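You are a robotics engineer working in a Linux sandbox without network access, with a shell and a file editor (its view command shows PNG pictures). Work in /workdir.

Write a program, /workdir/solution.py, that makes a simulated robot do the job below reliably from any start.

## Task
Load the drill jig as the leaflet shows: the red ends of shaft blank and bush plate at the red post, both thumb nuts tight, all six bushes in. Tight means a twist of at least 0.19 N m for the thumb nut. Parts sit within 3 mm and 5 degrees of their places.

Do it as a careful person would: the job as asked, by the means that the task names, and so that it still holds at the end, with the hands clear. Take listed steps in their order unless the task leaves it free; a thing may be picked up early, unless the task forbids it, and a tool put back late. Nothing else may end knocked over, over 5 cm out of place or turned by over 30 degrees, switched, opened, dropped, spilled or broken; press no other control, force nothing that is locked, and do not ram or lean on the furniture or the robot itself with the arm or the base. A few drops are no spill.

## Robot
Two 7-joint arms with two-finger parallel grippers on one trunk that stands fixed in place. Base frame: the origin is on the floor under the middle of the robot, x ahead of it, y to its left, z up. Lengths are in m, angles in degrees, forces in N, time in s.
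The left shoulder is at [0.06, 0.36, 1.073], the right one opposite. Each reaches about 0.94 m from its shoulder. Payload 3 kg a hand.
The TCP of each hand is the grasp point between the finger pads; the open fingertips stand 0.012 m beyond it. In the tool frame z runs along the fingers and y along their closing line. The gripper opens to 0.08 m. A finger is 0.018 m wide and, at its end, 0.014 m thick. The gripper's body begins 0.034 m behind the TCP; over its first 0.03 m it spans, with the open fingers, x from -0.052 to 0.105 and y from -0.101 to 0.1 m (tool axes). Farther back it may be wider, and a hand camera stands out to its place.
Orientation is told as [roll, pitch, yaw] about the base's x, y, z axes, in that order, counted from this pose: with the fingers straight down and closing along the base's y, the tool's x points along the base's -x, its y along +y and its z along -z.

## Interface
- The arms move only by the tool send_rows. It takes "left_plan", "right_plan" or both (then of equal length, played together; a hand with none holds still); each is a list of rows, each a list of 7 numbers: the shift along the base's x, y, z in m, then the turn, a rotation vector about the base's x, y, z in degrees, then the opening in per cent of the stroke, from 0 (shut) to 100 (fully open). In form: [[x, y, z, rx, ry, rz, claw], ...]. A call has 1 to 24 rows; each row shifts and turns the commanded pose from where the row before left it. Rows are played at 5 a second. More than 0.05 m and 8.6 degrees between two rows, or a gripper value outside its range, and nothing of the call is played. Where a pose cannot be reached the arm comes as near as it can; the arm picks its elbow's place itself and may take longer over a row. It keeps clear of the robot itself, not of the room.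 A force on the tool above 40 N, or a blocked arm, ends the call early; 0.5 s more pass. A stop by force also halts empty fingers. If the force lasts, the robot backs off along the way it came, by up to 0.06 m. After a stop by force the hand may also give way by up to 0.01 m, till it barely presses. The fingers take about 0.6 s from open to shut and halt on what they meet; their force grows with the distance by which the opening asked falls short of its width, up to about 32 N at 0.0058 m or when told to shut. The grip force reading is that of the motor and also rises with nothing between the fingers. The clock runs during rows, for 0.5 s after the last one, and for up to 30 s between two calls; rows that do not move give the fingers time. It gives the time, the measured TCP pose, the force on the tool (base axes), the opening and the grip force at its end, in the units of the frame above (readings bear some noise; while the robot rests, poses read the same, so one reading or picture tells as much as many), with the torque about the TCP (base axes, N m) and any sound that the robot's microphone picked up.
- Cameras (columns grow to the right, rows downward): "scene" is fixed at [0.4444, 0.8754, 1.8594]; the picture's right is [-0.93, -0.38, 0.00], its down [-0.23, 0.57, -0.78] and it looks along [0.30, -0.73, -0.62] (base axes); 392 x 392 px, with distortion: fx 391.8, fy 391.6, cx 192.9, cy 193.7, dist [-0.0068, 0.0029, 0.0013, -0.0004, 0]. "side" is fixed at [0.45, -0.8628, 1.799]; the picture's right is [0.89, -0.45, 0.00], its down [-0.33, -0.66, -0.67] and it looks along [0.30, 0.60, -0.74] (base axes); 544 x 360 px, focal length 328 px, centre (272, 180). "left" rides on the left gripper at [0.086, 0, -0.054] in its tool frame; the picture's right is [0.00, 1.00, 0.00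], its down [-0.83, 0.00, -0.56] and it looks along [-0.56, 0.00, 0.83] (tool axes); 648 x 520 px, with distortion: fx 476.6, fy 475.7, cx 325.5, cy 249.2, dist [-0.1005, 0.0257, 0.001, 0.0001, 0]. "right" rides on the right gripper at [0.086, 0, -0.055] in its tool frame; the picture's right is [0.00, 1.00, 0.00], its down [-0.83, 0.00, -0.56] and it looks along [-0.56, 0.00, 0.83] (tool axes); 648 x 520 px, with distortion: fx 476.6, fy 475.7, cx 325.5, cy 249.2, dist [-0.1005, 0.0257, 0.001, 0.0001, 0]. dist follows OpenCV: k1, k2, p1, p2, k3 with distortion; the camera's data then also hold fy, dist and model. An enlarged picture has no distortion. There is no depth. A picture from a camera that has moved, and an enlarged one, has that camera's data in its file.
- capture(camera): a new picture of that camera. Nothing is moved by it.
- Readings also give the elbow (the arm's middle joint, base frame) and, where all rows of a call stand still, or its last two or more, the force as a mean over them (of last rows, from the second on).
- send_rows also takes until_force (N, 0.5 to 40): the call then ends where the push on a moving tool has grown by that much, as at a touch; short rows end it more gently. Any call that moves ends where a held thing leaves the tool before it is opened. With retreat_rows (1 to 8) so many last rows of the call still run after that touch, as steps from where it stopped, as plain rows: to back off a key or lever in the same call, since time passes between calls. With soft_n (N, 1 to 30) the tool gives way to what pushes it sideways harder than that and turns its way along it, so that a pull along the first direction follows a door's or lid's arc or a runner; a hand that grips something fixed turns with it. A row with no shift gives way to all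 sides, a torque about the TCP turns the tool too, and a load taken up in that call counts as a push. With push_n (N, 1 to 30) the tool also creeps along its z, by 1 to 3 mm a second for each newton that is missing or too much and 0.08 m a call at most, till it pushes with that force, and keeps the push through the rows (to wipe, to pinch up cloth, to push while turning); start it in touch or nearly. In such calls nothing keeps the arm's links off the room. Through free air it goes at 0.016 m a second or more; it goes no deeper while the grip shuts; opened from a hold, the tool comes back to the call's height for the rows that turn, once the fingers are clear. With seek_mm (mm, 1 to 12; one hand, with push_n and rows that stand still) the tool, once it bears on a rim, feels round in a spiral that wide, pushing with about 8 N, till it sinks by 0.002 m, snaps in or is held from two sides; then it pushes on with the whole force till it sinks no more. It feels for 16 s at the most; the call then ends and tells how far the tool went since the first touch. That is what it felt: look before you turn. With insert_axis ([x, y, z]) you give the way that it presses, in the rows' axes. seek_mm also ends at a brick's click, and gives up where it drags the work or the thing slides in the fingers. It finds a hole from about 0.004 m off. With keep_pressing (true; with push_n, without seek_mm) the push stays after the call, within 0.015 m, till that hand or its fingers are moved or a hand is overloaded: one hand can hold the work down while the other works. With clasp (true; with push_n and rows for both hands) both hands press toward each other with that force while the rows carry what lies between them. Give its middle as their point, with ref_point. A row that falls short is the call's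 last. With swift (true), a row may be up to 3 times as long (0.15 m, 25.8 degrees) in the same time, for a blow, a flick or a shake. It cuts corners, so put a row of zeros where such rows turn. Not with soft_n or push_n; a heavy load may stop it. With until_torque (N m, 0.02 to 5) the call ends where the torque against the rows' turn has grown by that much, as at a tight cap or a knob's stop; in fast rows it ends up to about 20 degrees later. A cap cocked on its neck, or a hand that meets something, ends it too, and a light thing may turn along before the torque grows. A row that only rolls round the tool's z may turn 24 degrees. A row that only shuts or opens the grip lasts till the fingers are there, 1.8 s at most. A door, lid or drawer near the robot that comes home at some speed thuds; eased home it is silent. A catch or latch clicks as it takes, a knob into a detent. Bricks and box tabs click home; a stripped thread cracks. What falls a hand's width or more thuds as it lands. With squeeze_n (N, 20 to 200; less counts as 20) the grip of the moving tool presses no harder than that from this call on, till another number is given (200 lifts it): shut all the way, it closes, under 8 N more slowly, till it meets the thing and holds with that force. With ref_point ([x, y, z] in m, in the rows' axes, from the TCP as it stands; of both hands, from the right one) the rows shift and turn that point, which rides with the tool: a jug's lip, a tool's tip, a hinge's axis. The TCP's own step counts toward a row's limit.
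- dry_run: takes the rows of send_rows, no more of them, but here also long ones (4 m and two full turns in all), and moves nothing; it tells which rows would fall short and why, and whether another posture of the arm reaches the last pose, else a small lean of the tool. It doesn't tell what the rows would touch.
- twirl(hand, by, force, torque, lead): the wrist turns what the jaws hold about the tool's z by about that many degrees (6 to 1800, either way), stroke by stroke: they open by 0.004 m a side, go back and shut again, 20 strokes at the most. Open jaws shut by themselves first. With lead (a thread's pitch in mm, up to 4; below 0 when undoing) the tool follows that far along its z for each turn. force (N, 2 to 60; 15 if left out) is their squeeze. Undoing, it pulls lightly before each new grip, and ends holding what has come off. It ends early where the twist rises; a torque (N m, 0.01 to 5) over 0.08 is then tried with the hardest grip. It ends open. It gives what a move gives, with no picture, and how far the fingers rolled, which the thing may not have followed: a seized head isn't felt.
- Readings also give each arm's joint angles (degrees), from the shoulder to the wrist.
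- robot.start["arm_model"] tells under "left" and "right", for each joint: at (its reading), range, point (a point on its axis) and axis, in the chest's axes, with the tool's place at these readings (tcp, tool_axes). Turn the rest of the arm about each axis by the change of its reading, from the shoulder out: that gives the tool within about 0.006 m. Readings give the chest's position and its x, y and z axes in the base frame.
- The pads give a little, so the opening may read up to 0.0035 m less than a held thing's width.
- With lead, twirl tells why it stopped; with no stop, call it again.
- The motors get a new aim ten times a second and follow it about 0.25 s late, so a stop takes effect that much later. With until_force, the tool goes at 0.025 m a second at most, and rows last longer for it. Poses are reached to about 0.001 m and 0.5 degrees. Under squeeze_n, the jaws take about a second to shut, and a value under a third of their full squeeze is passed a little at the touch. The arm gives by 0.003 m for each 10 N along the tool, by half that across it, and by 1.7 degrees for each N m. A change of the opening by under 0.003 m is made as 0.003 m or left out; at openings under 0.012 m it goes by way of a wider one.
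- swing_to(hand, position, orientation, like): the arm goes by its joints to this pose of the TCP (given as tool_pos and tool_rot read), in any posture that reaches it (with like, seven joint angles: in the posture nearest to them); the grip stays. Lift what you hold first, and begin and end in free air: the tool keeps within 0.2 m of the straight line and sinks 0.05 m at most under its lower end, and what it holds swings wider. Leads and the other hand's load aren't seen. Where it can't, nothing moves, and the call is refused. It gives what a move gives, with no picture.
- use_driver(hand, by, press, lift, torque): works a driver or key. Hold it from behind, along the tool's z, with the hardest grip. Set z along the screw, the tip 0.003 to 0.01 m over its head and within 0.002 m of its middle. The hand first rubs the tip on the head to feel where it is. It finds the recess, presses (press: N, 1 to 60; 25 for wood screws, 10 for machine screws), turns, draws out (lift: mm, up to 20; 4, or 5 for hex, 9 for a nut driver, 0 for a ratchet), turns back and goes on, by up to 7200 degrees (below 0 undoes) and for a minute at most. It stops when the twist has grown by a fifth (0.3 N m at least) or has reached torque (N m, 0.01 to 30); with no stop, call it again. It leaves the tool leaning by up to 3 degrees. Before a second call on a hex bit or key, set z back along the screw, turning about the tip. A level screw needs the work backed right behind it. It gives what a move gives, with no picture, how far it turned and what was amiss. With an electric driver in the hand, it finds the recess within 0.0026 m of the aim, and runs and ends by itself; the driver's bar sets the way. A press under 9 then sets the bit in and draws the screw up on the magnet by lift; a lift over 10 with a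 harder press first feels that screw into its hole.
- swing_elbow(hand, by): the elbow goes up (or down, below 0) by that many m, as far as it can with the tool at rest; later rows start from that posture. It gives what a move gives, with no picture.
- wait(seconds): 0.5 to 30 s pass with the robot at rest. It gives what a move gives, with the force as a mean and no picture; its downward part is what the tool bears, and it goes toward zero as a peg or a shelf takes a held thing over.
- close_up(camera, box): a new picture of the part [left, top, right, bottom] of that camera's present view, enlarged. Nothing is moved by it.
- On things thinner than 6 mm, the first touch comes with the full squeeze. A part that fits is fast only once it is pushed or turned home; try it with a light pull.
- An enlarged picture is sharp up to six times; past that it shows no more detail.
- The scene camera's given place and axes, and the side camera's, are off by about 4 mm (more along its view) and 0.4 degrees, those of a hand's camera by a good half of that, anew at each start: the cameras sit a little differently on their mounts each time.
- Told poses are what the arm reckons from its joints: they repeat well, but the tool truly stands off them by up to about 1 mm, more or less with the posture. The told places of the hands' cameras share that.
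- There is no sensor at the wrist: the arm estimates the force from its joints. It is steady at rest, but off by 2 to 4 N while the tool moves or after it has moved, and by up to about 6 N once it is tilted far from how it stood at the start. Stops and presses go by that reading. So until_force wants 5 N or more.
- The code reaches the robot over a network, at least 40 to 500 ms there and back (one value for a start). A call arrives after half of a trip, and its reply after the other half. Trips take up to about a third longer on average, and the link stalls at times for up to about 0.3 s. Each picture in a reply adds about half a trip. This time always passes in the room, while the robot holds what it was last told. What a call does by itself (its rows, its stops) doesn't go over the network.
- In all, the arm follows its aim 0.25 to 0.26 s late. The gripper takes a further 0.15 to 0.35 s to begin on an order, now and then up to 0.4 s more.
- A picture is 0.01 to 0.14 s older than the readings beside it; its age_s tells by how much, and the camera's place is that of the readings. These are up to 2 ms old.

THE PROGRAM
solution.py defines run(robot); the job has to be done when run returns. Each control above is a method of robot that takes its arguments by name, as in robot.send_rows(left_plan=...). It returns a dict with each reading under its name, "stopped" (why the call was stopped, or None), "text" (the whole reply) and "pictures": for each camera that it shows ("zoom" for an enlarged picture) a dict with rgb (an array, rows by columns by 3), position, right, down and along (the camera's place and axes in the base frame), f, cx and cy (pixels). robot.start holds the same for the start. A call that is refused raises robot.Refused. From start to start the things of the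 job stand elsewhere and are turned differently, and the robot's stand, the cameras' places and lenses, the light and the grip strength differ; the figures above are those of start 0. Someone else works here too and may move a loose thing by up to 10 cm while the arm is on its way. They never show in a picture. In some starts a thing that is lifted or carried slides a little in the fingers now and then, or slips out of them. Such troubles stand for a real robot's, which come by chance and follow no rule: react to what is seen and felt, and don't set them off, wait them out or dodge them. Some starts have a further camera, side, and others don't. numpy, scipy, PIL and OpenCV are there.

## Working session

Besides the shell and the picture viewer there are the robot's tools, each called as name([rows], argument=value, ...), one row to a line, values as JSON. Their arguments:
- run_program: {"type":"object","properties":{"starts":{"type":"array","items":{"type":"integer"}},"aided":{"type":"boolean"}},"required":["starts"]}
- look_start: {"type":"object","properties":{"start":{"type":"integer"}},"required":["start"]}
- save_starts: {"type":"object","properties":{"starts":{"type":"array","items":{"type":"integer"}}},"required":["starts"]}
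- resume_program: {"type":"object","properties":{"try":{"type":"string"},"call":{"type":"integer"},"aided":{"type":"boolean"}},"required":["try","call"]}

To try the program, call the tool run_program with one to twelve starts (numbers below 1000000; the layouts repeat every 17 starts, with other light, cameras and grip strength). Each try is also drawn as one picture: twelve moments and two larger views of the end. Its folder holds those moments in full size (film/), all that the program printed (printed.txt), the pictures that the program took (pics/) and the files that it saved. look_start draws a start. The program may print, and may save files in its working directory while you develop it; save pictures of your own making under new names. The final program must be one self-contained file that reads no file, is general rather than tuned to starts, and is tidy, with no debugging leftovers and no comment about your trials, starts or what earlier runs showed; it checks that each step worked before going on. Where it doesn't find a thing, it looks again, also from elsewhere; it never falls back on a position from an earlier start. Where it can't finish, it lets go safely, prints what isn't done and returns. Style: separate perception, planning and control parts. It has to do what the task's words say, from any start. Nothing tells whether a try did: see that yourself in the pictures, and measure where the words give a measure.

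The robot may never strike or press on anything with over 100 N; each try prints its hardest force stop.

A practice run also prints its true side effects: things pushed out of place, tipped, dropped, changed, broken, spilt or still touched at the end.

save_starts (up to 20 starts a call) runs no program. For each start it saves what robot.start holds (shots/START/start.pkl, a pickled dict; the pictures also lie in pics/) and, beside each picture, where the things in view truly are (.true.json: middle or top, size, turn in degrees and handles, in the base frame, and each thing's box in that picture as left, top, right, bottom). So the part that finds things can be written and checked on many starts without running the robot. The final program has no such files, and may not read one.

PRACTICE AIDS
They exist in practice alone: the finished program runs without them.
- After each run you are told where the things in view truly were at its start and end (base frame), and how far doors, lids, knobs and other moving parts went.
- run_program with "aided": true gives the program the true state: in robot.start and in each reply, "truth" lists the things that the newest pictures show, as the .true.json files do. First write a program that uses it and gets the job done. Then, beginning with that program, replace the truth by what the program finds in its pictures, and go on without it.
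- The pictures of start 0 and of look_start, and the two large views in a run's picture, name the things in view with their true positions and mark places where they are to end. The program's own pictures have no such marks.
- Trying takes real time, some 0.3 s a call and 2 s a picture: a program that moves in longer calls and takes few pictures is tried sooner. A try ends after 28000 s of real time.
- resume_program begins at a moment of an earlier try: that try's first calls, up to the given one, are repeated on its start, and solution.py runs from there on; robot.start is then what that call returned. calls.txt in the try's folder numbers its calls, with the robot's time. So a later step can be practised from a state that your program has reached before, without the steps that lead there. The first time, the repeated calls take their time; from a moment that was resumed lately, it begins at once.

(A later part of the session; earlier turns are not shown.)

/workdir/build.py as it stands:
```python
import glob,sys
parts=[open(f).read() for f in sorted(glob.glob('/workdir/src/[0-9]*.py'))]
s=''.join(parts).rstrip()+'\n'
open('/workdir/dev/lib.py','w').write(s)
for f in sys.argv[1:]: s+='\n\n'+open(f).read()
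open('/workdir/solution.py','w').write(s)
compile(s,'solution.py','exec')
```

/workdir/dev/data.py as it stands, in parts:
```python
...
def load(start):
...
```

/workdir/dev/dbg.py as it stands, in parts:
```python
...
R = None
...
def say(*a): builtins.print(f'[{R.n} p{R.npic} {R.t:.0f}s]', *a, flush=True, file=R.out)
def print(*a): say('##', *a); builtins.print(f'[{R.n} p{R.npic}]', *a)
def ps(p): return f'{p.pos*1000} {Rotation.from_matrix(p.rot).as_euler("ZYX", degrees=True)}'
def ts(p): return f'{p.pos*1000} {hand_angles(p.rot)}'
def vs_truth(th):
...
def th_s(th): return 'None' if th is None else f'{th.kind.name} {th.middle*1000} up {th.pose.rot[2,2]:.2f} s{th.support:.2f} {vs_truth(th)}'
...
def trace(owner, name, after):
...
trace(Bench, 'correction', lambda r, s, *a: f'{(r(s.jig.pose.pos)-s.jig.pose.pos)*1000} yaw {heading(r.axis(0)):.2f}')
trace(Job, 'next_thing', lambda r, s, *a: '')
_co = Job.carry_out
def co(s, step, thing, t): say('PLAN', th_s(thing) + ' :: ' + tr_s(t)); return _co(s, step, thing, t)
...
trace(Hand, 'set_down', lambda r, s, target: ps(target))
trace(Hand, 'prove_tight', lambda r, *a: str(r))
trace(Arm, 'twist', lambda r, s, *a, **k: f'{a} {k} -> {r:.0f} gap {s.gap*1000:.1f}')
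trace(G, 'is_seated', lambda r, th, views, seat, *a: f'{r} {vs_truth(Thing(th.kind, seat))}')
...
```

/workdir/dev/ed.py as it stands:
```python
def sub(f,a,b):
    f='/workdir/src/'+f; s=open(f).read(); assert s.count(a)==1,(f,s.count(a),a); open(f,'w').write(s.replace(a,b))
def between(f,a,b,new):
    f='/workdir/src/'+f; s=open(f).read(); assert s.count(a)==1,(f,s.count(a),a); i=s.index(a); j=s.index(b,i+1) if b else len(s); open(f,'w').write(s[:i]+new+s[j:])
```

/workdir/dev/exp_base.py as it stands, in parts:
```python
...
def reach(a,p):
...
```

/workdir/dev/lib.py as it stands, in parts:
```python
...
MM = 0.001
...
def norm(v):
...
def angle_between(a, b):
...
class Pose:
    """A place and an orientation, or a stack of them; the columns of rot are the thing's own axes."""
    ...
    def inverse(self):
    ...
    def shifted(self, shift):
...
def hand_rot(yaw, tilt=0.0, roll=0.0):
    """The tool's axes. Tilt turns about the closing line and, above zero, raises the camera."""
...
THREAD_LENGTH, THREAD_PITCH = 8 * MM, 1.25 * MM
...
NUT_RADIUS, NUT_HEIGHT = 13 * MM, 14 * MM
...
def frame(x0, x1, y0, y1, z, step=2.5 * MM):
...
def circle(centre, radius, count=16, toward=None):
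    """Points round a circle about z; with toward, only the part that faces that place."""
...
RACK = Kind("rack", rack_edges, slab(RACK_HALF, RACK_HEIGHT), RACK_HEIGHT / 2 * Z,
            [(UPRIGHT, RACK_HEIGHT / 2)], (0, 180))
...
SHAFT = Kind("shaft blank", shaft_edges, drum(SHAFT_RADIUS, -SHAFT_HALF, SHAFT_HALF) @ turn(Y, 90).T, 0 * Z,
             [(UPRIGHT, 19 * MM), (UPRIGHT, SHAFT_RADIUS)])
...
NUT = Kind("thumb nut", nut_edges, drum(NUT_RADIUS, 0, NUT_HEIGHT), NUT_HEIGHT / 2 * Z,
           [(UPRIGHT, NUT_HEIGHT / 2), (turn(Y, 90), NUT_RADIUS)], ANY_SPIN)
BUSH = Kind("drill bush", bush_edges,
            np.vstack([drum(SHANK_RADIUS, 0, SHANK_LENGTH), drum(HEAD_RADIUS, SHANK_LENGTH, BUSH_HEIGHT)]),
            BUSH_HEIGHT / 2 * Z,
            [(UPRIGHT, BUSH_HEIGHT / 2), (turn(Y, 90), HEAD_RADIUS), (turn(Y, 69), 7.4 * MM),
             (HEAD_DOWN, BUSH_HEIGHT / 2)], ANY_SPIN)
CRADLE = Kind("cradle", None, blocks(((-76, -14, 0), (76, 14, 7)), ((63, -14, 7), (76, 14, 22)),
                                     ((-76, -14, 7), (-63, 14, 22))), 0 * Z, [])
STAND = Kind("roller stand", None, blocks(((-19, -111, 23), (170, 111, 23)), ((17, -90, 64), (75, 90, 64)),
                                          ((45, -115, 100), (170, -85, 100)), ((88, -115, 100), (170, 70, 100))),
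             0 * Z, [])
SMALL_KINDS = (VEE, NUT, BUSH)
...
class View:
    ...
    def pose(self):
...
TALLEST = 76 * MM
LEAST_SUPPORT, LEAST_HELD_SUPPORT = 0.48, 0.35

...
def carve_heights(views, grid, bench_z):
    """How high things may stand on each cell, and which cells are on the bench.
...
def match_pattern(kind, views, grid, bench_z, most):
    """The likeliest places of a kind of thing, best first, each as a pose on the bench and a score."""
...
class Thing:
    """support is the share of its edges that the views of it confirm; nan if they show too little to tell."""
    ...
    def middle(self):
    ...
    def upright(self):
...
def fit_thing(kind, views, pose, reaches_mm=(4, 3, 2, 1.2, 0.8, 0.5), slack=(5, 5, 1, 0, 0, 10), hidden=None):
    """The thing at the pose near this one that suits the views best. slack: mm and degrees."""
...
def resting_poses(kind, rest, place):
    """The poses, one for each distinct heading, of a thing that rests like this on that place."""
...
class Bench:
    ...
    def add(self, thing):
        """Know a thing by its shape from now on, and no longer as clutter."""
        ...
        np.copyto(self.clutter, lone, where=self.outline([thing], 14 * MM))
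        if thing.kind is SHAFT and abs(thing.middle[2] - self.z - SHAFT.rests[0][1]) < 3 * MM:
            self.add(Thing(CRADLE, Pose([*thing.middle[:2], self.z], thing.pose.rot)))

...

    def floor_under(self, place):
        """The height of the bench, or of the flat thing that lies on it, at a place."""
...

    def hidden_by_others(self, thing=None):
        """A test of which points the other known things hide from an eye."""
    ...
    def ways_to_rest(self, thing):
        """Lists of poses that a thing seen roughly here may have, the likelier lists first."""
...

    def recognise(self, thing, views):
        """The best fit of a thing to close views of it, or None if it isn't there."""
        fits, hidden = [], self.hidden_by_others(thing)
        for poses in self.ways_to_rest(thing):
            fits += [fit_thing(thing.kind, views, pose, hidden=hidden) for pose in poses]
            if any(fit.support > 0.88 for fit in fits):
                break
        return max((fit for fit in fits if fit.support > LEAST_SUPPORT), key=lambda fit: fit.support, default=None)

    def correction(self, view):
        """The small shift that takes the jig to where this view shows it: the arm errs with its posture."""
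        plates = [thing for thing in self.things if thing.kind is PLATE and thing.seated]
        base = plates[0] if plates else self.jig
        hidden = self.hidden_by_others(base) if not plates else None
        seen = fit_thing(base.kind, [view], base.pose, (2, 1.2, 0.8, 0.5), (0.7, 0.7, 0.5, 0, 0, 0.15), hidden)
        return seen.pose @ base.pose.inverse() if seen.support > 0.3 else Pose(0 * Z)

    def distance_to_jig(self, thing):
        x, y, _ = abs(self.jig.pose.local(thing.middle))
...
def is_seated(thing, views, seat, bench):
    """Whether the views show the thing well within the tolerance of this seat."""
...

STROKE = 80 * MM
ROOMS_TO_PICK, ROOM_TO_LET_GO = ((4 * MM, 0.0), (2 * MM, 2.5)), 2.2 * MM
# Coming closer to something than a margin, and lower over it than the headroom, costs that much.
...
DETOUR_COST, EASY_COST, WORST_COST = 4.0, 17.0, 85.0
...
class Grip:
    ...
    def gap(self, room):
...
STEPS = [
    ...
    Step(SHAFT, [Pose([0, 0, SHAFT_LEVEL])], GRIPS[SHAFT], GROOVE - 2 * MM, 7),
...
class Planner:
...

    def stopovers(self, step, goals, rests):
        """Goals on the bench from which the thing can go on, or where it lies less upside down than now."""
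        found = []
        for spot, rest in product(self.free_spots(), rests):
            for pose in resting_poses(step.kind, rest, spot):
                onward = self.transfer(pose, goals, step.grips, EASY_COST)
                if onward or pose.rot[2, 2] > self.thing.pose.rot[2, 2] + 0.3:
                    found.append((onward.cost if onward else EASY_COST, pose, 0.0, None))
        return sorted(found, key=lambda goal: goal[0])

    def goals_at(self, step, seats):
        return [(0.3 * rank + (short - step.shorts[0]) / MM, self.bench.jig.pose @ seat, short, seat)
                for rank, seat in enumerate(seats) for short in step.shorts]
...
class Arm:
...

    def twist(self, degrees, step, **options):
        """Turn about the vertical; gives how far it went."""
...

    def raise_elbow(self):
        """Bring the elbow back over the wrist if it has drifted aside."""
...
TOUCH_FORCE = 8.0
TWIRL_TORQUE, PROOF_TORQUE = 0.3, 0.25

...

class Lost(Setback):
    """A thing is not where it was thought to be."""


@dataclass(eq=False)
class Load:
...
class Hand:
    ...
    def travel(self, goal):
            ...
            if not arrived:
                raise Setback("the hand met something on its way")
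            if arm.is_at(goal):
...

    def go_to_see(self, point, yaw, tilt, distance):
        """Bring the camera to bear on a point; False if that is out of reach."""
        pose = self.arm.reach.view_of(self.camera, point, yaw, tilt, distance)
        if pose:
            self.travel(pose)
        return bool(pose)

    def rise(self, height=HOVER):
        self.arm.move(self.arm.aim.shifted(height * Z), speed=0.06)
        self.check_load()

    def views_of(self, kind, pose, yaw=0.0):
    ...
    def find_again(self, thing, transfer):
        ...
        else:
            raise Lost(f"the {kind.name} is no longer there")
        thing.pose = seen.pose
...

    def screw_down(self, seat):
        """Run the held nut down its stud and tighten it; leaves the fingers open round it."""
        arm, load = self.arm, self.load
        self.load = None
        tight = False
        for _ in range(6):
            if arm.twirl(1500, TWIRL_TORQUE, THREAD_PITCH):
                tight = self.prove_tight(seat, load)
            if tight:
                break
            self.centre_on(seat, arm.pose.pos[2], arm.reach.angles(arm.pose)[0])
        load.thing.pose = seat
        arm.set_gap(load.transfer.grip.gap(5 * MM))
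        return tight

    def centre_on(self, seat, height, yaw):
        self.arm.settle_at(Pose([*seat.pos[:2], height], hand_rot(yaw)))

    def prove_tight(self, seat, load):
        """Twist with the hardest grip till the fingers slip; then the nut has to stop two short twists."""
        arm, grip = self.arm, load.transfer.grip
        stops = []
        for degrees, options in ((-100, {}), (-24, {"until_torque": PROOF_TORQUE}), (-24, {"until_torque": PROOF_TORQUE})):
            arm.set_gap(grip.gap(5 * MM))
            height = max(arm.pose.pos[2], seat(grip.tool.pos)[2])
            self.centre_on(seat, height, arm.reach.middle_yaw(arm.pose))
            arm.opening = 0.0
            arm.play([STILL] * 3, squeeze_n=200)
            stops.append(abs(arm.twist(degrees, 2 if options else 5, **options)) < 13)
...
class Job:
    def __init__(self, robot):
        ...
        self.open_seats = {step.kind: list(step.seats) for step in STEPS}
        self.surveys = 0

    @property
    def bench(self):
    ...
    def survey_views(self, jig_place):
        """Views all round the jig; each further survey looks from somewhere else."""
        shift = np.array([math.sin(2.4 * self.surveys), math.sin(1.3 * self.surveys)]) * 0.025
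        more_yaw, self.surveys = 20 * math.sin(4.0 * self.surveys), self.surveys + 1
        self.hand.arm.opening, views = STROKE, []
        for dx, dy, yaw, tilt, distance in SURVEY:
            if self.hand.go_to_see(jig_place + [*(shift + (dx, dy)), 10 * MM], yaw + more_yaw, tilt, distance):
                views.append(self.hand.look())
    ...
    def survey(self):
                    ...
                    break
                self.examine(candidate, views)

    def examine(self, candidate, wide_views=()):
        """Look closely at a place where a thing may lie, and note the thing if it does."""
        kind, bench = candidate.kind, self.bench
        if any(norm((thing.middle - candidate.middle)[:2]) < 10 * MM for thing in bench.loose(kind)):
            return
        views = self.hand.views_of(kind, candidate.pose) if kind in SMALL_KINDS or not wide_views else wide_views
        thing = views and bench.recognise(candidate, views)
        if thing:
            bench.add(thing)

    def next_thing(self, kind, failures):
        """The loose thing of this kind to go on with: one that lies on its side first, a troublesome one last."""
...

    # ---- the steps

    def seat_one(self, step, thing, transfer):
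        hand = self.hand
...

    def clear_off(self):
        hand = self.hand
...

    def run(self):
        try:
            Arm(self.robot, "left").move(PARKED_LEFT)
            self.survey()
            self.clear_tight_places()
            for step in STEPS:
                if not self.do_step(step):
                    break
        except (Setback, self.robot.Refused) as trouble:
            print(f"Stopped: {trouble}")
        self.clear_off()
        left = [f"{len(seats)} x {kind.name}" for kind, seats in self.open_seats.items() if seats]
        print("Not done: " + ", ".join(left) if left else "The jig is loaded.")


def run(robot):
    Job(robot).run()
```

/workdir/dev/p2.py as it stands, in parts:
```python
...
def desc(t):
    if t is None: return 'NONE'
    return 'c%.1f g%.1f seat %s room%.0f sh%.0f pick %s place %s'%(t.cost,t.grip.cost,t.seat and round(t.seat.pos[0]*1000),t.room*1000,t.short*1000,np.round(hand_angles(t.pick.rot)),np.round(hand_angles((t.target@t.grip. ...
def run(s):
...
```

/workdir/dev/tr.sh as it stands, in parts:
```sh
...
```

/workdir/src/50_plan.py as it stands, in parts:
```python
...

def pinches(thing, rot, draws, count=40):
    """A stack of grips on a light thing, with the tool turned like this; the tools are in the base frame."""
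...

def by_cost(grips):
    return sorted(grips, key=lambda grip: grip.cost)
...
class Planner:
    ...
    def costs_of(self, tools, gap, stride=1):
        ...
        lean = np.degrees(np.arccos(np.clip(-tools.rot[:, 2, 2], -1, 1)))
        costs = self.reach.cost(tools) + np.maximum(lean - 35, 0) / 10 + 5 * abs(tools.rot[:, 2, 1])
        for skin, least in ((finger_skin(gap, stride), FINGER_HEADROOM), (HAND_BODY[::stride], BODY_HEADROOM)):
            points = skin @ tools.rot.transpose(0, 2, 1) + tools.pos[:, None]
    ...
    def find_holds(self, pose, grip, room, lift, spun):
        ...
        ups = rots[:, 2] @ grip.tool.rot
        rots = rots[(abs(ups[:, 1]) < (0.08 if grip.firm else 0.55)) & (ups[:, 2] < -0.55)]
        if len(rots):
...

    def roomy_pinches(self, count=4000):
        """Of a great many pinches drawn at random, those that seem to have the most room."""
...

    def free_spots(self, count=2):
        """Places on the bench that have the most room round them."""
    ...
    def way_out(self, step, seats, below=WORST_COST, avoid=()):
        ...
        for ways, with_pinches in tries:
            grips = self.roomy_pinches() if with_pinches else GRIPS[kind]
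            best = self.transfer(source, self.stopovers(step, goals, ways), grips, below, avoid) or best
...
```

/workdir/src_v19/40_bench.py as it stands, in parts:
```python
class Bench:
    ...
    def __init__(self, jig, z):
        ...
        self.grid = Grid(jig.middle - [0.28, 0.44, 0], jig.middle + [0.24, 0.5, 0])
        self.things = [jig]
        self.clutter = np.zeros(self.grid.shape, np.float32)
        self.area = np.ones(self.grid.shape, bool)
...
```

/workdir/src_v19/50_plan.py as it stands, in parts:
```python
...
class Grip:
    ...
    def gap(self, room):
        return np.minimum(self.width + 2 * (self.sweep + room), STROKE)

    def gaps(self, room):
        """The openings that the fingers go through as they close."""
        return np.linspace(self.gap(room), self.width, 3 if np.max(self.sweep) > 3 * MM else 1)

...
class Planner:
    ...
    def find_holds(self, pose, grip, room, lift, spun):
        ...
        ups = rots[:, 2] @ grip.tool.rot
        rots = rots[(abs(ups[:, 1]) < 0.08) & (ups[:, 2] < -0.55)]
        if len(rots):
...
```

```bash
cd /workdir/dev; for s in 3 14 8; do ./tr.sh 19 $s 0 2000 260 | grep -A3 -E "PLAN.*seat None" | grep -v -E "correction|is_seated" | sed 's/.*:://' | cut -c1-170; echo; done; python3 hm.py 3,30,175 14,0,175 1,-32,174 4,-49,168
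```

```text
 c15.9 g11.7 sw0 firm 1 seat None room4 sh0 pick [155.  35.] place [90. 35.] tool [ 6.3 24. ]
[87 p37 192s] take gap 35.9 hold [-8.8 -0.  23.7] [-180.    34.9  180. ] joints [ -5.3  34.3  13.6 109.7 -79.8  24.3 -78.7] 
[92 p37 205s] set_down [ 669.5 -540.   798.2] [90.  0.  0.] 
[96 p39 210s] recognise vee block guess [ 669.5 -540.   813.2] -> vee block [ 669.6 -538.8  814.6] up 1.00 s0.98 err [-0.4  0.2 -0.4] tilt 0 yaw -89.0 
--
 c20.4 g5.9 sw0 firm 0 seat None room4 sh0 pick [15. -2.] place [139.  -2.] tool [-8.8 17.9]
[347 p65 955s] take gap 16.5 hold [18.1  3.2  8.6] [ -2.7 -87.9  21.2] joints [25.1 45.   2.4 85.7 -2.8 47.6 14.2] 
[351 p65 966s] set_down [ 584.5 -160.6  806.2] [120.  90.   0.] 
[356 p67 975s] recognise drill bush guess [ 579.5 -152.   806.2] -> drill bush [ 578.1 -151.8  807.4] up 0.00 s0.77 err [-0.9  0.2 -0.6] tilt 90 yaw 33.0 
--
 c42.2 g5.9 sw2 firm 0 seat None room4 sh0 pick [28. -4.] place [126.  -4.] tool [-11.   13.9]
[395 p75 1069s] take gap 20.7 hold [ 9.7 -8.1 10.1] [  2.9 -86.  -57.2] joints [ 36.8  40.9 -17.1  96.   17.1  41.6 -17.6] 
[400 p75 1081s] set_down [ 589.5 -152.   806.2] [180.  90.   0.] 
[405 p77 1090s] recognise drill bush guess [ 579.5 -152.   806.2] -> drill bush [ 579.  -153.7  807.5] up 0.00 s0.91 err [ 0.   0.3 -0.5] tilt 90 yaw -97.0 

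 c14.1 g5.1 sw0 firm 1 seat None room4 sh0 pick [91.  0.] place [60. 21.] tool [9.5 9. ]
[102 p43 274s] take gap 14.5 hold [-7.5  0.   7.8] [-180.    89.8 -180. ] joints [-21.5  29.   47.5 128.7 -36.6  36.8 -39.5] 
[105 p43 285s] send_rows {'until_force': 6.0} stopped in row 12 : FORCE;  z 814.7
[107 p43 289s] set_down [ 622.7 -487.7  803.1] [ 60. -69.   0.] 
--
 c18.7 g6.2 sw8 firm 0 seat None room4 sh0 pick [90. -2.] place [-120.   -2.] tool [-7.5  6.8]
[122 p47 347s] take gap 14.5 hold [ 6.9 -0.   7.7] [  2.5 -87.7  -2.6] joints [-16.2  37.7  41.8 113.4 -34.5  41.2 -44.8] 
[127 p47 365s] set_down [ 609.  -565.2  807.3] [-120.   90.    0.] 
[131 p49 373s] recognise drill bush guess [ 604.  -573.8  807.3] -> drill bush [ 606.1 -573.6  808. ] up 0.00 s0.82 err [1.1 0.4 0. ] tilt 90 yaw -31.0 

 c13.0 g5.8 sw5 firm 0 seat None room2 sh0 pick [40.  2.] place [120.   2.] tool [ 1.2 28.8]
[334 p71 922s] take gap 14.8 hold [ 6.2 -0.  29. ] [-139.3    2.  -178.4] joints [ 17.4  31.3   7.6 107.2  -6.4  44.3 -12. ] 
[336 p71 930s] send_rows {'until_force': 6.0} stopped in row 12 : FORCE;  z 828.9
[338 p71 934s] set_down [ 528.  -151.6  798.8] [80.  0.  0.] 
```

View /workdir/dev/t.png

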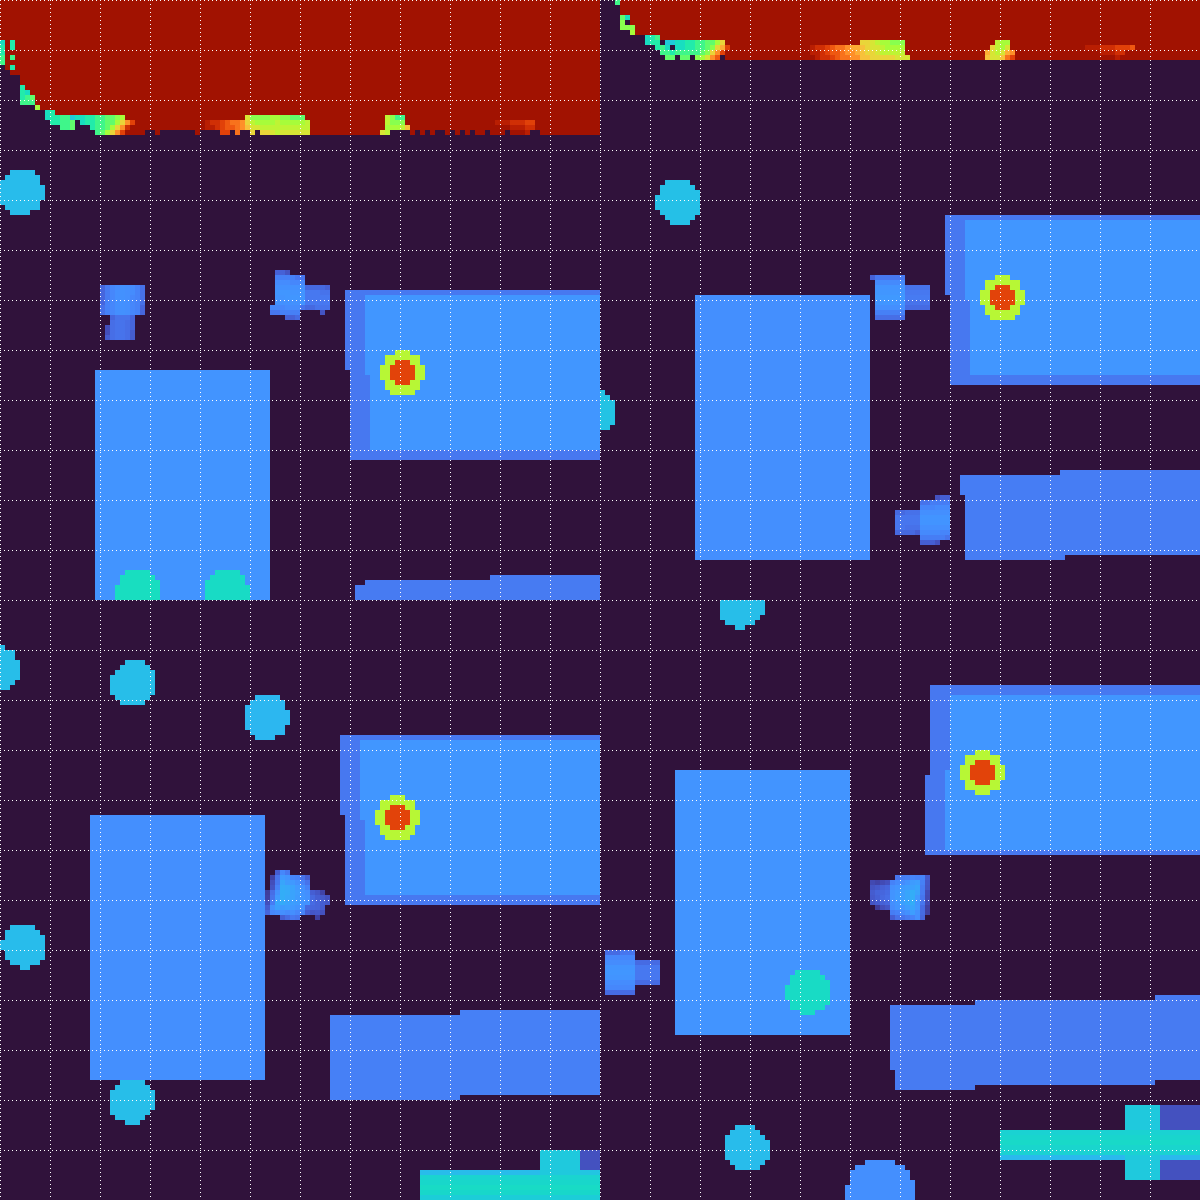

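```bash
cd /workdir; cp src_v19/50_plan.py src/50_plan.py; cd dev; python3 - <<'EOF'
from ed import *
f='50_plan.py'
sub(f,'''        return np.minimum(self.width + 2 * (self.sweep + room), STROKE)
''','''        return self.width + 2 * (self.sweep + room)
''')
sub(f,'3 if np.max(self.sweep) > 3 * MM else 1','2 if np.max(self.sweep) > 3 * MM else 1')
between(f,'def pinches(','def by_cost(','''def pinches(thing, rot, draws, count=80):
    """A stack of grips on a light thing, with the tool turned like this; the tools are in the base frame."""
    points = thing.pose(thing.kind.skin) @ rot
    low, high = points[:, 1].min(), points[:, 1].max()
    patches = points[points[:, 1] < low + 0.15 * MM], points[points[:, 1] > high - 0.15 * MM]
    ends = [patch.mean(axis=0) for patch in patches]
    aside, back, sweep = draws.uniform(-1, 1, (3, count))
    sweep *= abs(sweep) * (5 if thing.upright else 10) * MM
    tcps = (ends[0] + ends[1]) / 2 + np.stack([8 * MM * aside, sweep, 6 * MM * back - 8 * MM], axis=1)
    on_pads = [np.minimum(9 * MM - abs(patch[:, :1] - tcps[:, 0]), 12 * MM - (patch[:, 2:] - tcps[:, 2]))
               for patch in patches]
    inside = np.minimum(*(on_pad.max(axis=0) for on_pad in on_pads)) / MM
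    cost = 4 + angle_between(ends[1] - ends[0], Y) / 8 + angle_between(rot[:, 2], -Z) / 15 + abs(sweep) / (3 * MM)
    cost += np.where(inside > 1.5, 0.4 * np.maximum(4 - inside, 0) ** 2, math.inf)
    return Grip(Pose(tcps @ rot.T, [rot] * count), np.full(count, high - low), cost, abs(sweep), firm=False)


''')
sub(f,'np.maximum(lean - 35, 0) / 10\n','np.maximum(lean - 35, 0) / 10 + 5 * abs(tools.rot[:, 2, 1])\n')
sub(f,'rots = rots[(abs(ups[:, 1]) < 0.08) & (ups[:, 2] < -0.55)]','rots = rots[(abs(ups[:, 1]) < (0.08 if grip.firm else 0.55)) & (ups[:, 2] < -0.55)]')
between(f,'    def roomy_pinches(','    def free_spots(','''    def roomy_pinches(self, count=5000):
        """Of a great many pinches drawn at random, those that seem to have the most room."""
        draws, found = np.random.default_rng(0), []
        for yaw, tilt, roll in draws.uniform(-1, 1, (count, 3)):
            stack = pinches(self.thing, hand_rot(180 * yaw, 42 * tilt * abs(tilt), 30 * roll ** 3), draws)
            bounds = stack.cost + self.costs_of(stack.tool, stack.gaps(ROOMS_TO_PICK[-1][0]), ROUGH_STRIDE)
            found += [(bounds[index], stack, index) for index in np.argsort(bounds)[:6] if bounds[index] < WORST_COST]
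        to_thing = self.thing.pose.inverse()
        return by_cost(Grip(to_thing @ stack.tool[i], stack.width[i], stack.cost[i], stack.sweep[i], firm=False)
                       for _, stack, i in sorted(found, key=lambda pinch: pinch[0])[:3000])

''')
for g in ('p2.py','dbg.py'):
    s=open(g).read()
    s=s.replace("c%.1f g%.1f","c%.1f g%.1f sw%.0f").replace("t.grip.cost,","t.grip.cost,t.grip.sweep*1000,")
    open(g,'w').write(s)
EOF
cd ..; python3 build.py dev/dbg.py; cd dev; (timeout 570 python3 p2.py 17 0 1 3 4 5 8 > a.txt &  timeout 570 python3 p2.py 17 13 15 14 16 12 > b.txt; wait); cat a.txt b.txt
```

```text
0  drill bush  at [ 75. 127.] up 1.0 c12.1 g5.0 sw0 seat None room4 sh0 pick [  6. -13.  -0.] place [  6. -13.  -0.] 13s
0  drill bush  at [-92. 126.] up 1.0 c0.5 g0.2 sw0 seat 72 room4 sh0 pick [0. 0. 0.] place [-10.   0.   0.] 0s
1 EARLY drill bush  at [-32. 174.] up 0.4 c15.3 g9.1 sw1 seat None room4 sh0 pick [92. -0.  2.] place [-42.  -0.   2.] 57s
3 EARLY drill bush  at [ 30. 175.] up 0.0 c40.1 g7.1 sw0 seat None room4 sh0 pick [-156.   13.    8.] place [ 1. 13.  8.] 59s
3  vee block   at [61. 12.] up 1.0 c21.9 g10.7 sw0 seat 54 room2 sh0 pick [ 64. -15.   0.] place [  0. -15.   0.] 1s
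3  drill bush  at [ 24. 246.] up 0.0 c20.2 g6.3 sw1 seat None room4 sh0 pick [14.  0.  0.] place [138.   0.   0.] 30s
3  drill bush  at [-94. 128.] up 0.0 c12.6 g5.5 sw0 seat -21 room4 sh4 pick [120.  38.   0.] place [ 10. -52.  -0.] 1s
4 EARLY drill bush  at [-49. 168.] up 0.4 c11.3 g5.7 sw0 seat None room4 sh0 pick [105.  -0.   0.] place [110.  -0.   0.] 55s
4  vee block   at [  74. -137.] up 1.0 c22.5 g7.4 sw0 seat 54 room2 sh0 pick [38. -5.  0.] place [-0. -5. -0.] 1s
4  drill bush  at [-80. 274.] up 0.0 c12.5 g3.9 sw0 seat None room4 sh0 pick [91. 21.  0.] place [150.   0.   0.] 30s
4  drill bush  at [-92. 128.] up 0.4 c7.5 g3.1 sw0 seat -75 room4 sh4 pick [-30. -31.   0.] place [-40.  38.   0.] 2s
5  drill bush  at [ 47. 321.] up 1.0 c11.9 g4.5 sw0 seat None room4 sh0 pick [166.   4.  -0.] place [116.   4.  -0.] 14s
5  drill bush  at [-22. 310.] up 1.0 c1.2 g0.2 sw0 seat -48 room4 sh0 pick [110.   0.   0.] place [90.  0.  0.] 0s
8 EARLY drill bush  at [ 10. 172.] up 1.0 c8.5 g4.8 sw1 seat None room4 sh0 pick [39. -2. -0.] place [59. -2. -0.] 26s
13 EARLY drill bush  at [ 18. 203.] up 0.4 c11.0 g6.7 sw1 seat None room4 sh0 pick [14.  0.  0.] place [-77.   0.   0.] 50s
13  drill bush  at [ 38. 340.] up 1.0 c16.0 g8.5 sw0 seat None room4 sh0 pick [-36.  -0.  19.] place [34. -0. 19.] 14s
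13  drill bush  at [-24. 310.] up 1.0 c0.9 g0.9 sw0 seat 33 room4 sh0 pick [110.   0.   0.] place [100.   0.   0.] 0s
15  drill bush  at [ 39. 333.] up 1.0 c15.0 g8.5 sw0 seat None room4 sh0 pick [-36.  -0.  19.] place [34. -0. 19.] 14s
15  drill bush  at [-24. 310.] up 1.0 c0.5 g0.2 sw0 seat 72 room4 sh0 pick [50.  0.  0.] place [60.  0.  0.] 0s
14 EARLY drill bush  at [-89. 165.] up 0.0 c12.2 g5.1 sw0 seat None room4 sh0 pick [93.  0.  0.] place [90. 21.  0.] 54s
14  drill bush  at [  0. 175.] up 0.0 c33.1 g9.2 sw9 seat None room4 sh0 pick [90. 12.  0.] place [150.  12.   0.] 32s
14  drill bush  at [-94. 128.] up 0.0 c11.7 g5.5 sw0 seat -75 room4 sh4 pick [150.  38.   0.] place [ 50. -52.   0.] 1s
16  drill bush  at [ 33. 321.] up 1.0 c11.5 g3.9 sw0 seat None room4 sh0 pick [-140.   38.    0.] place [180.  38.   0.] 3s
16  drill bush  at [-96. 128.] up 1.0 c0.2 g0.2 sw0 seat -75 room4 sh0 pick [-40.   0.   0.] place [-40.   0.   0.] 0s
12  drill bush  at [  8. 233.] up 1.0 c4.9 g4.1 sw0 seat None room4 sh0 pick [25.  0.  0.] place [25.  0.  0.] 14s
12  drill bush  at [-94. 128.] up 1.0 c0.8 g0.2 sw0 seat -21 room4 sh0 pick [130.   0.   0.] place [100.   0.   0.] 0s
```

```bash
cd /workdir/dev; python3 - <<'EOF'
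from ed import *
f='50_plan.py'
between(f,'    def roomy_pinches(','    def free_spots(','''    def best_pinch(self, angles, draws):
        """The roomiest pinch with the tool at this yaw, tilt and roll: its cost, a lower bound of that, and itself."""
        stack = pinches(self.thing, hand_rot(*angles), draws)
        gaps = stack.gaps(ROOMS_TO_PICK[-1][0])
        bounds = stack.cost + self.costs_of(stack.tool, gaps, ROUGH_STRIDE)
        few = np.argsort(bounds)[:4 if bounds.min() < WORST_COST else 1]
        costs = stack.cost[few] + self.costs_of(stack.tool[few], gaps[:, few])
        index = few[costs.argmin()]
        tool = self.thing.pose.inverse() @ stack.tool[index]
        return costs.min(), bounds.min(), Grip(tool, stack.width[index], stack.cost[index], stack.sweep[index], False)

    @cached_property
    def roomy_pinches(self):
        """Pinches that have room, found by drawing many at random and then more round the best."""
        draws, found = np.random.default_rng(self.bench.surveys), []
        shares = draws.uniform(-1, 1, (2000, 3))
        tries = shares * abs(shares) ** [0, 0.5, 1] * [180, 42, 28]
        for scatter in (6, 3, 0):
            found += [(*self.best_pinch(angles, draws), angles) for angles in tries]
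            found.sort(key=lambda pinch: pinch[:2])
            tries = [angles + draws.normal(0, scatter, 3) for *_, angles in found[:40] for _ in range(15)]
        return by_cost(grip for cost, _, grip, _ in found[:300] if cost < WORST_COST)

''')
sub(f,'self.roomy_pinches() if','self.roomy_pinches if')
sub('40_bench.py','''        self.things = [jig]
''','''        self.things, self.surveys = [jig], 0
''')
EOF
cd ..; python3 build.py dev/dbg.py; cd dev; (timeout 570 python3 p2.py 17 0 1 3 4 5 8 > a.txt &  timeout 570 python3 p2.py 17 13 15 14 16 12 > b.txt; wait); cat a.txt b.txt | grep -v "seat [-0-9]"
```

```text
0  drill bush  at [ 75. 127.] up 1.0 c11.6 g5.1 sw0 seat None room4 sh0 pick [179.   2.  -0.] place [179.   2.  -0.] 11s
1 EARLY drill bush  at [-32. 174.] up 0.4 c13.7 g7.6 sw0 seat None room4 sh0 pick [90.  6. -9.] place [-40.   3.   0.] 55s
3  drill bush  at [ 30. 175.] up 0.0 c42.0 g6.7 sw2 seat None room4 sh0 pick [23. -2. -6.] place [120.   7.  -1.] 26s
3  drill bush  at [ 24. 246.] up 0.0 c19.5 g6.1 sw0 seat None room4 sh0 pick [14.  4. -0.] place [138.   4.  -0.] 26s
4  drill bush  at [-80. 274.] up 0.0 c10.8 g3.1 sw0 seat None room4 sh0 pick [91. -0.  0.] place [-150.  -21.    0.] 30s
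4  drill bush  at [-49. 168.] up 0.4 c18.4 g6.2 sw0 seat None room4 sh0 pick [105.   1.  -3.] place [20.  1. -3.] 30s
5  drill bush  at [ 47. 321.] up 1.0 c12.4 g7.6 sw0 seat None room4 sh0 pick [-21.  -6.  17.] place [39. -6. 17.] 12s
8 EARLY drill bush  at [ 10. 172.] up 1.0 c8.9 g4.2 sw0 seat None room4 sh0 pick [30.  2. -0.] place [-140.    2.   -0.] 23s
13  drill bush  at [ 18. 203.] up 0.4 c15.5 g7.0 sw0 seat None room4 sh0 pick [18.  2. -0.] place [138.   2.  -0.] 31s
13  drill bush  at [ 38. 340.] up 1.0 c14.2 g7.8 sw0 seat None room4 sh0 pick [-46.   1.  19.] place [34.  1. 19.] 12s
15  drill bush  at [ 39. 333.] up 1.0 c12.7 g7.2 sw0 seat None room4 sh0 pick [-32.  -4.  16.] place [38. -4. 16.] 11s
14 EARLY drill bush  at [-89. 165.] up 0.0 c12.6 g5.0 sw0 seat None room4 sh0 pick [93. -0.  2.] place [90. -0.  2.] 46s
14  drill bush  at [  0. 175.] up 0.0 c29.1 g7.5 sw0 seat None room4 sh0 pick [109.   3. -10.] place [138.   0.  -0.] 26s
16  drill bush  at [ 33. 321.] up 1.0 c11.5 g3.9 sw0 seat None room4 sh0 pick [-140.   38.    0.] place [180.  38.   0.] 2s
12  drill bush  at [  8. 233.] up 1.0 c5.1 g4.2 sw0 seat None room4 sh0 pick [134.   1.  -1.] place [134.   1.  -1.] 13s
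```

```bash
cd /workdir/dev; python3 - <<'EOF'
from ed import *
f='40_bench.py'
between(f,'        if thing.kind is SHAFT and abs(','    def floor_under(','''        on_cradle = thing.kind is SHAFT and abs(thing.middle[2] - self.z - SHAFT.rests[0][1]) < 3 * MM
        if on_cradle and not self.surveys:
            self.add(Thing(CRADLE, Pose([*thing.middle[:2], self.z], thing.pose.rot)))

    def remap(self, views):
        """Take in the views of a survey: the heights, the roller stand and the rack."""
        heights, area = carve_heights(views, self.grid, self.z)
        if self.surveys:
            self.clutter = np.minimum(self.clutter, heights)
        else:
            self.clutter, self.area, self.things = heights, area, []
            self.add(self.jig)
            for pose, _ in match_pattern(STAND, views, self.grid, self.z, 1):
                self.add(Thing(STAND, pose))
        for pose, _ in match_pattern(RACK, views, self.grid, self.z, 1):
            self.things = [thing for thing in self.things if thing.kind is not RACK]
            self.add(fit_thing(RACK, views, pose))

''')
between(f,'    def recognise(','    def correction(','''    def recognise(self, thing, views):
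        """The best fit of a thing to close views of it, or None if it isn't there."""
        kind, fits, hidden = thing.kind, [], self.hidden_by_others(thing)

        def best_with(poses):
            fits.extend(fit_thing(kind, views, pose, hidden=hidden) for pose in poses)
            return max((fit for fit in fits if fit.support > 0), key=lambda fit: fit.support, default=thing)

        for poses in self.ways_to_rest(thing):
            best = best_with(poses)
            if best.support > SURE_SUPPORT:
                break
        else:
            best = best_with(best.pose.shifted(shift) for shift in circle(0 * Z, 7 * MM, 8)[0])
        is_new = all(norm(other.middle - best.middle) > 12 * MM for other in self.things if other.kind is kind)
        return best if best is not thing and best.support > LEAST_SUPPORT and is_new else None

''')
sub('30_survey.py','LEAST_SUPPORT, LEAST_HELD_SUPPORT = 0.48, 0.35','SURE_SUPPORT, LEAST_SUPPORT, LEAST_HELD_SUPPORT = 0.88, 0.5, 0.35')
f='50_plan.py'
between(f,'    def stopovers(','    def goals_at(','''    def stopovers(self, step, goals, rests):
        """Goals on the bench from which the thing can go on to the goals, or can be turned further upright."""
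        found = []
        for spot, rest in product(self.free_spots(), rests):
            for pose in resting_poses(step.kind, rest, spot):
                onward = self.transfer(pose, goals, step.grips, EASY_COST)
                gain = pose.rot[2, 2] - self.thing.pose.rot[2, 2]
                if onward or gain > -0.1 and not self.thing.upright:
                    found.append((onward.cost if onward else EASY_COST * (1 if gain > 0.3 else 2), pose, 0.0, None))
        return sorted(found, key=lambda goal: goal[0])

''')
f='60_arm.py'
between(f,'    def twist(','    def raise_elbow(','''    def twist(self, degrees):
        """Turn slowly about the vertical, with the hardest grip."""
        self.opening = 0.0
        self.play([STILL] * 3, squeeze_n=200)
        self.play([[0, 0, 0, 0, 0, degrees / MOST_ROWS]] * MOST_ROWS)
        self.aim = self.pose

    def twirl(self, degrees, torque, lead):
        """Screw on what the fingers stand round. Gives how far they rolled till it took that torque, or None."""
        reply = self.robot.twirl(hand=self.side, by=degrees, force=40, torque=torque, lead=lead / MM)
        self.take_over(reply)
        self.opening = self.gap
        return abs(reply["fingers rolled"]) if "torque asked" in self.text else None

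''')
f='70_hand.py'
sub(f,'TWIRL_TORQUE, PROOF_TORQUE = 0.3, 0.25','NUT_TORQUE = 0.3')
between(f,'    def screw_down(',None,'''    def screw_down(self, seat):
        """Run the held nut down its stud and tighten it; leaves the fingers open round it.

        Where the wrist feels the nut stop, the hardest grip twists on till the fingers slip.
        The nut counts as tight once it then takes the full torque without turning.
        """
        arm, load, self.load = self.arm, self.load, None
        load.thing.pose, open_gap, twisted = seat, load.transfer.grip.gap(5 * MM), False
        for _ in range(8):
            rolled = arm.twirl(1500, NUT_TORQUE, THREAD_PITCH)
            tight = twisted and rolled is not None and rolled < 45
            if tight or arm.gap < NUT_RADIUS * 2:
                break
            twisted = rolled is not None
            if twisted:
                self.stand_round(seat, arm.reach.middle_yaw(arm.pose), 3.5 * MM)
                arm.twist(-100)
                arm.set_gap(open_gap)
            self.stand_round(seat, arm.reach.angles(arm.pose)[0], 6 * MM)
        arm.set_gap(open_gap)
        return tight

    def stand_round(self, seat, yaw, clearance):
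        """Centre the open fingers on a stud, with their tips that far over the nut's seat."""
        self.arm.settle_at(Pose(seat.pos + (clearance + FINGER_REACH) * Z, hand_rot(yaw)), 0.5 * MM, 0.4)


''')
sub('50_plan.py','STROKE = 80 * MM\n','STROKE, FINGER_REACH = 80 * MM, 12 * MM\n')
f='80_job.py'
sub(f,'''        self.surveys = 0

''','''        self.looks_round = 0

''')
sub(f,'''        shift = np.array([math.sin(2.4 * self.surveys), math.sin(1.3 * self.surveys)]) * 0.025
        more_yaw, self.surveys = 20 * math.sin(4.0 * self.surveys), self.surveys + 1
''','''        *shift, more_yaw = np.sin(np.array([2.4, 1.3, 4.0]) * self.looks_round) * [0.025, 0.025, 20]
        self.looks_round += 1
''')
sub(f,'[*(shift + (dx, dy)), 10 * MM]','[*np.add(shift, (dx, dy)), 10 * MM]')
sub(f,'''                self.examine(candidate, views)
''','''                self.examine(candidate, views)
        self.bench.surveys += 1
''')
between(f,'    def next_thing(','    # ---- the steps','''    def all_loose(self, kind):
        """The loose things of a kind, after looking again if some are missing."""
        for _ in range(2):
            if len(self.bench.loose(kind)) < len(self.open_seats[kind]):
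                self.survey()
        return self.bench.loose(kind)

    def next_thing(self, kind, failures):
        """The loose thing of this kind to go on with: one that lies on its side first, a troublesome one last."""
        def rank(thing):
            troubles = sum(norm(thing.middle - pose.pos) < 25 * MM for pose in failures)
            return troubles, thing.upright, -thing.middle[2] if kind is BUSH else self.bench.distance_to_jig(thing)

        loose = self.all_loose(kind)
        if not loose:
            raise Setback(f"no {kind.name} is to be seen")
        return min(loose, key=rank)

''')
between(f,'    def seat_one(','    def clear_off(','''    def sits_in(self, thing, seat):
        """Whether the thing is seen in its seat, from where the hand stands or else from nearby."""
        hand = self.hand
        return (is_seated(thing, [hand.look_round(thing.kind, seat)], seat, self.bench)
                or is_seated(thing, hand.views_of(thing.kind, seat), seat, self.bench))

    def seat_one(self, step, thing, transfer):
        hand = self.hand
        seat = hand.insert(step)
        tight = step.kind is NUT and hand.screw_down(seat)
        if hand.load:
            hand.let_go()
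        hand.rise()
        if not self.sits_in(thing, seat):
            if not tight:
                raise Setback(f"the {step.kind.name} doesn't sit in its place")
            self.faults.append("a thumb nut is tight but doesn't seem to be down")
        elif step.kind is NUT and not tight:
            self.faults.append("a thumb nut is not tight")
        thing.pose, thing.seated = transfer.target, True
        self.open_seats[step.kind].remove(transfer.seat)

    def carry_out(self, step, thing, transfer):
        self.hand.take(thing, transfer)
        if transfer.seat is None:
            self.hand.set_down(transfer.target)
            self.look_again(thing)
        else:
            self.seat_one(step, thing, transfer)
        self.hand.arm.raise_elbow()

    def attempt(self, step, thing, transfer):
        """Carry out a transfer. After a setback, get the hand free and empty, look again, and give False."""
        hand = self.hand
        try:
            self.carry_out(step, thing, transfer)
            return True
        except Setback as setback:
            print(f"Setback: {setback}.")
        try:
            hand.rise(25 * MM)
            if hand.load:
                hand.set_down(hand.planner(thing).place_for(hand.load))
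        except Setback as setback:
            print(f"Setback: {setback}.")
        if hand.load:
            raise Setback(f"the {step.kind.name} can't be put down")
        self.look_again(thing)
        return False

    def look_again(self, thing):
        """Forget where a thing is, and look for it where it was last."""
        self.bench.things = [other for other in self.bench.things if other is not thing]
        self.examine(thing)

    def clear_tight_places(self, step):
        """Move aside, while the jig is still low, those of a later step's things that it would hem in."""
        for _ in range(3):
            moves = ((thing, self.hand.planner(thing).early_move(step)) for thing in self.all_loose(step.kind))
            if all(self.attempt(step, thing, move) for thing, move in moves if move):
                return

    def do_step(self, step):
        """Fill the step's seats."""
        seats, failures = self.open_seats[step.kind], []
        for _ in range(2 * len(seats) + SPARE_ATTEMPTS):
            thing = self.next_thing(step.kind, failures)
            transfer = self.hand.planner(thing).next_move(step, seats, failures)
            if transfer is None:
                print(f"Setback: the hand has no room at the {step.kind.name}.")
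                failures.append(Pose(thing.middle))
                self.bench.things.remove(thing)
                self.survey()
            elif not self.attempt(step, thing, transfer):
                failures.append(transfer.pick)
            if not seats:
                return
        raise Setback(f"too many attempts at the {step.kind.name} have failed")

''')
between(f,'    def run(self):','def run(robot)','''    def run(self):
        try:
            Arm(self.robot, "left").move(PARKED_LEFT)
            self.survey()
            for step in STEPS:
                if step.kind in (NUT, BUSH):
                    self.clear_tight_places(step)
            for step in STEPS:
                self.do_step(step)
        except (Setback, self.robot.Refused) as trouble:
            print(f"Stopped: {trouble}.")
        self.clear_off()
        self.faults += [f"{len(seats)} x {kind.name} not in place" for kind, seats in self.open_seats.items() if seats]
        print("Not done: " + "; ".join(self.faults) + "." if self.faults else "The jig is loaded.")


''')
sub(f,'self.looks_round = 0','self.looks_round, self.faults = 0, []')
f='70_hand.py'
sub(f,'''class Lost(Setback):
    """A thing is not where it was thought to be."""


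''','')
s=open('/workdir/src/70_hand.py').read().replace('raise Lost(','raise Setback('); open('/workdir/src/70_hand.py','w').write(s)
s=open('dbg.py').read()
s=s.replace("trace(Hand, 'prove_tight', lambda r, *a: str(r))\n","trace(Hand, 'screw_down', lambda r, *a: str(r))\n")
s=s.replace("lambda r, s, *a, **k: f'{a} {k} -> {r:.0f} gap {s.gap*1000:.1f}')","lambda r, s, *a, **k: f'{a} z {s.pose.pos[2]*1000:.1f} gap {s.gap*1000:.1f}')")
s=s.replace("def ts(p)","import warnings; warnings.filterwarnings('ignore', message='Gimbal')\ndef ts(p)")
open('dbg.py','w').write(s)
EOF
cd ..; python3 build.py dev/dbg.py; python3 -m pyflakes dev/lib.py 2>&1 | head; sed -n 1,30p src/40_bench.py
```

```text
python3.13: No module named pyflakes
class Bench:
    """What stands on the bench: the things that are known by shape, and the heights of all else."""

    def __init__(self, jig, z):
        self.jig, self.z = jig, z
        self.grid = Grid(jig.middle - [0.28, 0.44, 0], jig.middle + [0.24, 0.5, 0])
        self.things, self.surveys = [jig], 0
        self.clutter = np.zeros(self.grid.shape, np.float32)
        self.area = np.ones(self.grid.shape, bool)

    def heights_of(self, things):
        heights = np.zeros(self.grid.shape, np.float32)
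        for thing in things:
            points = thing.pose(thing.kind.skin)
            np.maximum.at(heights, self.grid.cells_of(points), points[:, 2] - self.z)
        return heights

    def heights(self, without=None):
        return np.maximum(self.clutter, self.heights_of(t for t in self.things if t is not without))

    def outline(self, things, margin):
        return grown(self.heights_of(things), margin) > 0

    def loose(self, kind):
        return [thing for thing in self.things if thing.kind is kind and not thing.seated]

    def add(self, thing):
        """Know a thing by its shape from now on, and no longer as clutter."""
```

```bash
cd /workdir/dev; python3 - <<'EOF'
from ed import *
f='40_bench.py'
sub(f,'if on_cradle and not self.surveys:','if on_cradle and not self.loose(CRADLE):')
between(f,'    def recognise(','    def correction(','''    def recognise(self, thing, views):
        """The best fit of a thing to close views of it, or None if it isn't there."""
        kind, hidden, fits = thing.kind, self.hidden_by_others(thing), [Thing(thing.kind, thing.pose, 0.0)]

        def best_with(poses):
            fits.extend(fit_thing(kind, views, pose, hidden=hidden) for pose in poses)
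            return max(fits, key=lambda fit: np.nan_to_num(fit.support))

        for poses in self.ways_to_rest(thing):
            best = best_with(poses)
            if best.support > SURE_SUPPORT:
                break
        if best.support <= SURE_SUPPORT and kind in SMALL_KINDS:
            best = best_with(best.pose.shifted(shift) for shift in circle(0 * Z, 7 * MM, 8)[0])
        is_new = all(norm(other.middle - best.middle) > 12 * MM for other in self.things if other.kind is kind)
        return best if best.support > LEAST_SUPPORT and is_new else None

''')
f='80_job.py'
between(f,'    def examine(','    def all_loose(','''    def examine(self, candidate, wide_views=()):
        """Note the thing, if it lies about there. A small one needs close views, a long one those of a survey."""
        kind, bench = candidate.kind, self.bench
        if all(norm((thing.middle - candidate.middle)[:2]) > 10 * MM for thing in bench.loose(kind)):
            views = self.hand.views_of(kind, candidate.pose) if kind in SMALL_KINDS else wide_views
            thing = views and bench.recognise(candidate, views)
            if thing:
                bench.add(thing)

''')
f='70_hand.py'
between(f,'    def go_to_see(','    def rise(','''    def go_to_see(self, point, yaw, tilt, distance):
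        """Bring the camera to bear on a point; False if that can't be done."""
        pose = self.arm.reach.view_of(self.camera, point, yaw, tilt, distance)
        try:
            if pose:
                self.travel(pose)
        except Setback:
            return False
        return bool(pose)

''')
s=open('dbg.py').read()
s=s.replace("trace(Job, 'next_thing', lambda r, s, *a: '')\n","""_ft = fit_thing
def fit_thing(kind, views, pose, *a, **k):
    r = _ft(kind, views, pose, *a, **k)
    if k.get('slack') == (3, 3, 0.4, 0, 0, 4): say('again', len(views), th_s(r))
    return r
""")
s=s.replace("def print(*a): say('##', *a); builtins.print(f'[{R.n} p{R.npic}]', *a)","def print(*a): say('##', *a); builtins.print(f'[{R.n}]', *a)")
open('dbg.py','w').write(s)
EOF
cd ..; python3 build.py dev/dbg.py; cat > dev/lint.py <<'EOF'
import ast,builtins,sys
src=open(sys.argv[1] if len(sys.argv)>1 else '/workdir/dev/lib.py').read(); t=ast.parse(src)
defs=set(dir(builtins)); uses={}; attrs=set(); meths={}
for n in ast.walk(t):
    if isinstance(n,(ast.FunctionDef,ast.ClassDef)): defs.add(n.name); meths[n.name]=n.lineno
    elif isinstance(n,ast.arg): defs.add(n.arg)
    elif isinstance(n,ast.alias): defs.add((n.asname or n.name).split('.')[0]); meths[(n.asname or n.name)]=0
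    elif isinstance(n,ast.ExceptHandler) and n.name: defs.add(n.name)
    elif isinstance(n,ast.Name):
        if isinstance(n.ctx,ast.Load): uses.setdefault(n.id,n.lineno)
        else: defs.add(n.id); meths.setdefault(n.id,n.lineno)
    elif isinstance(n,ast.Attribute): attrs.add(n.attr)
print('undefined',[(k,v) for k,v in uses.items() if k not in defs])
print('unused',[(k,v) for k,v in meths.items() if k not in uses and k not in attrs and not k.startswith('_')])
print('long',[i+1 for i,l in enumerate(src.split('\n')) if len(l)>120])
EOF
python3 dev/lint.py
```

```text
undefined []
unused []
long [854, 867, 868, 1214, 1476, 1492, 1510]
```

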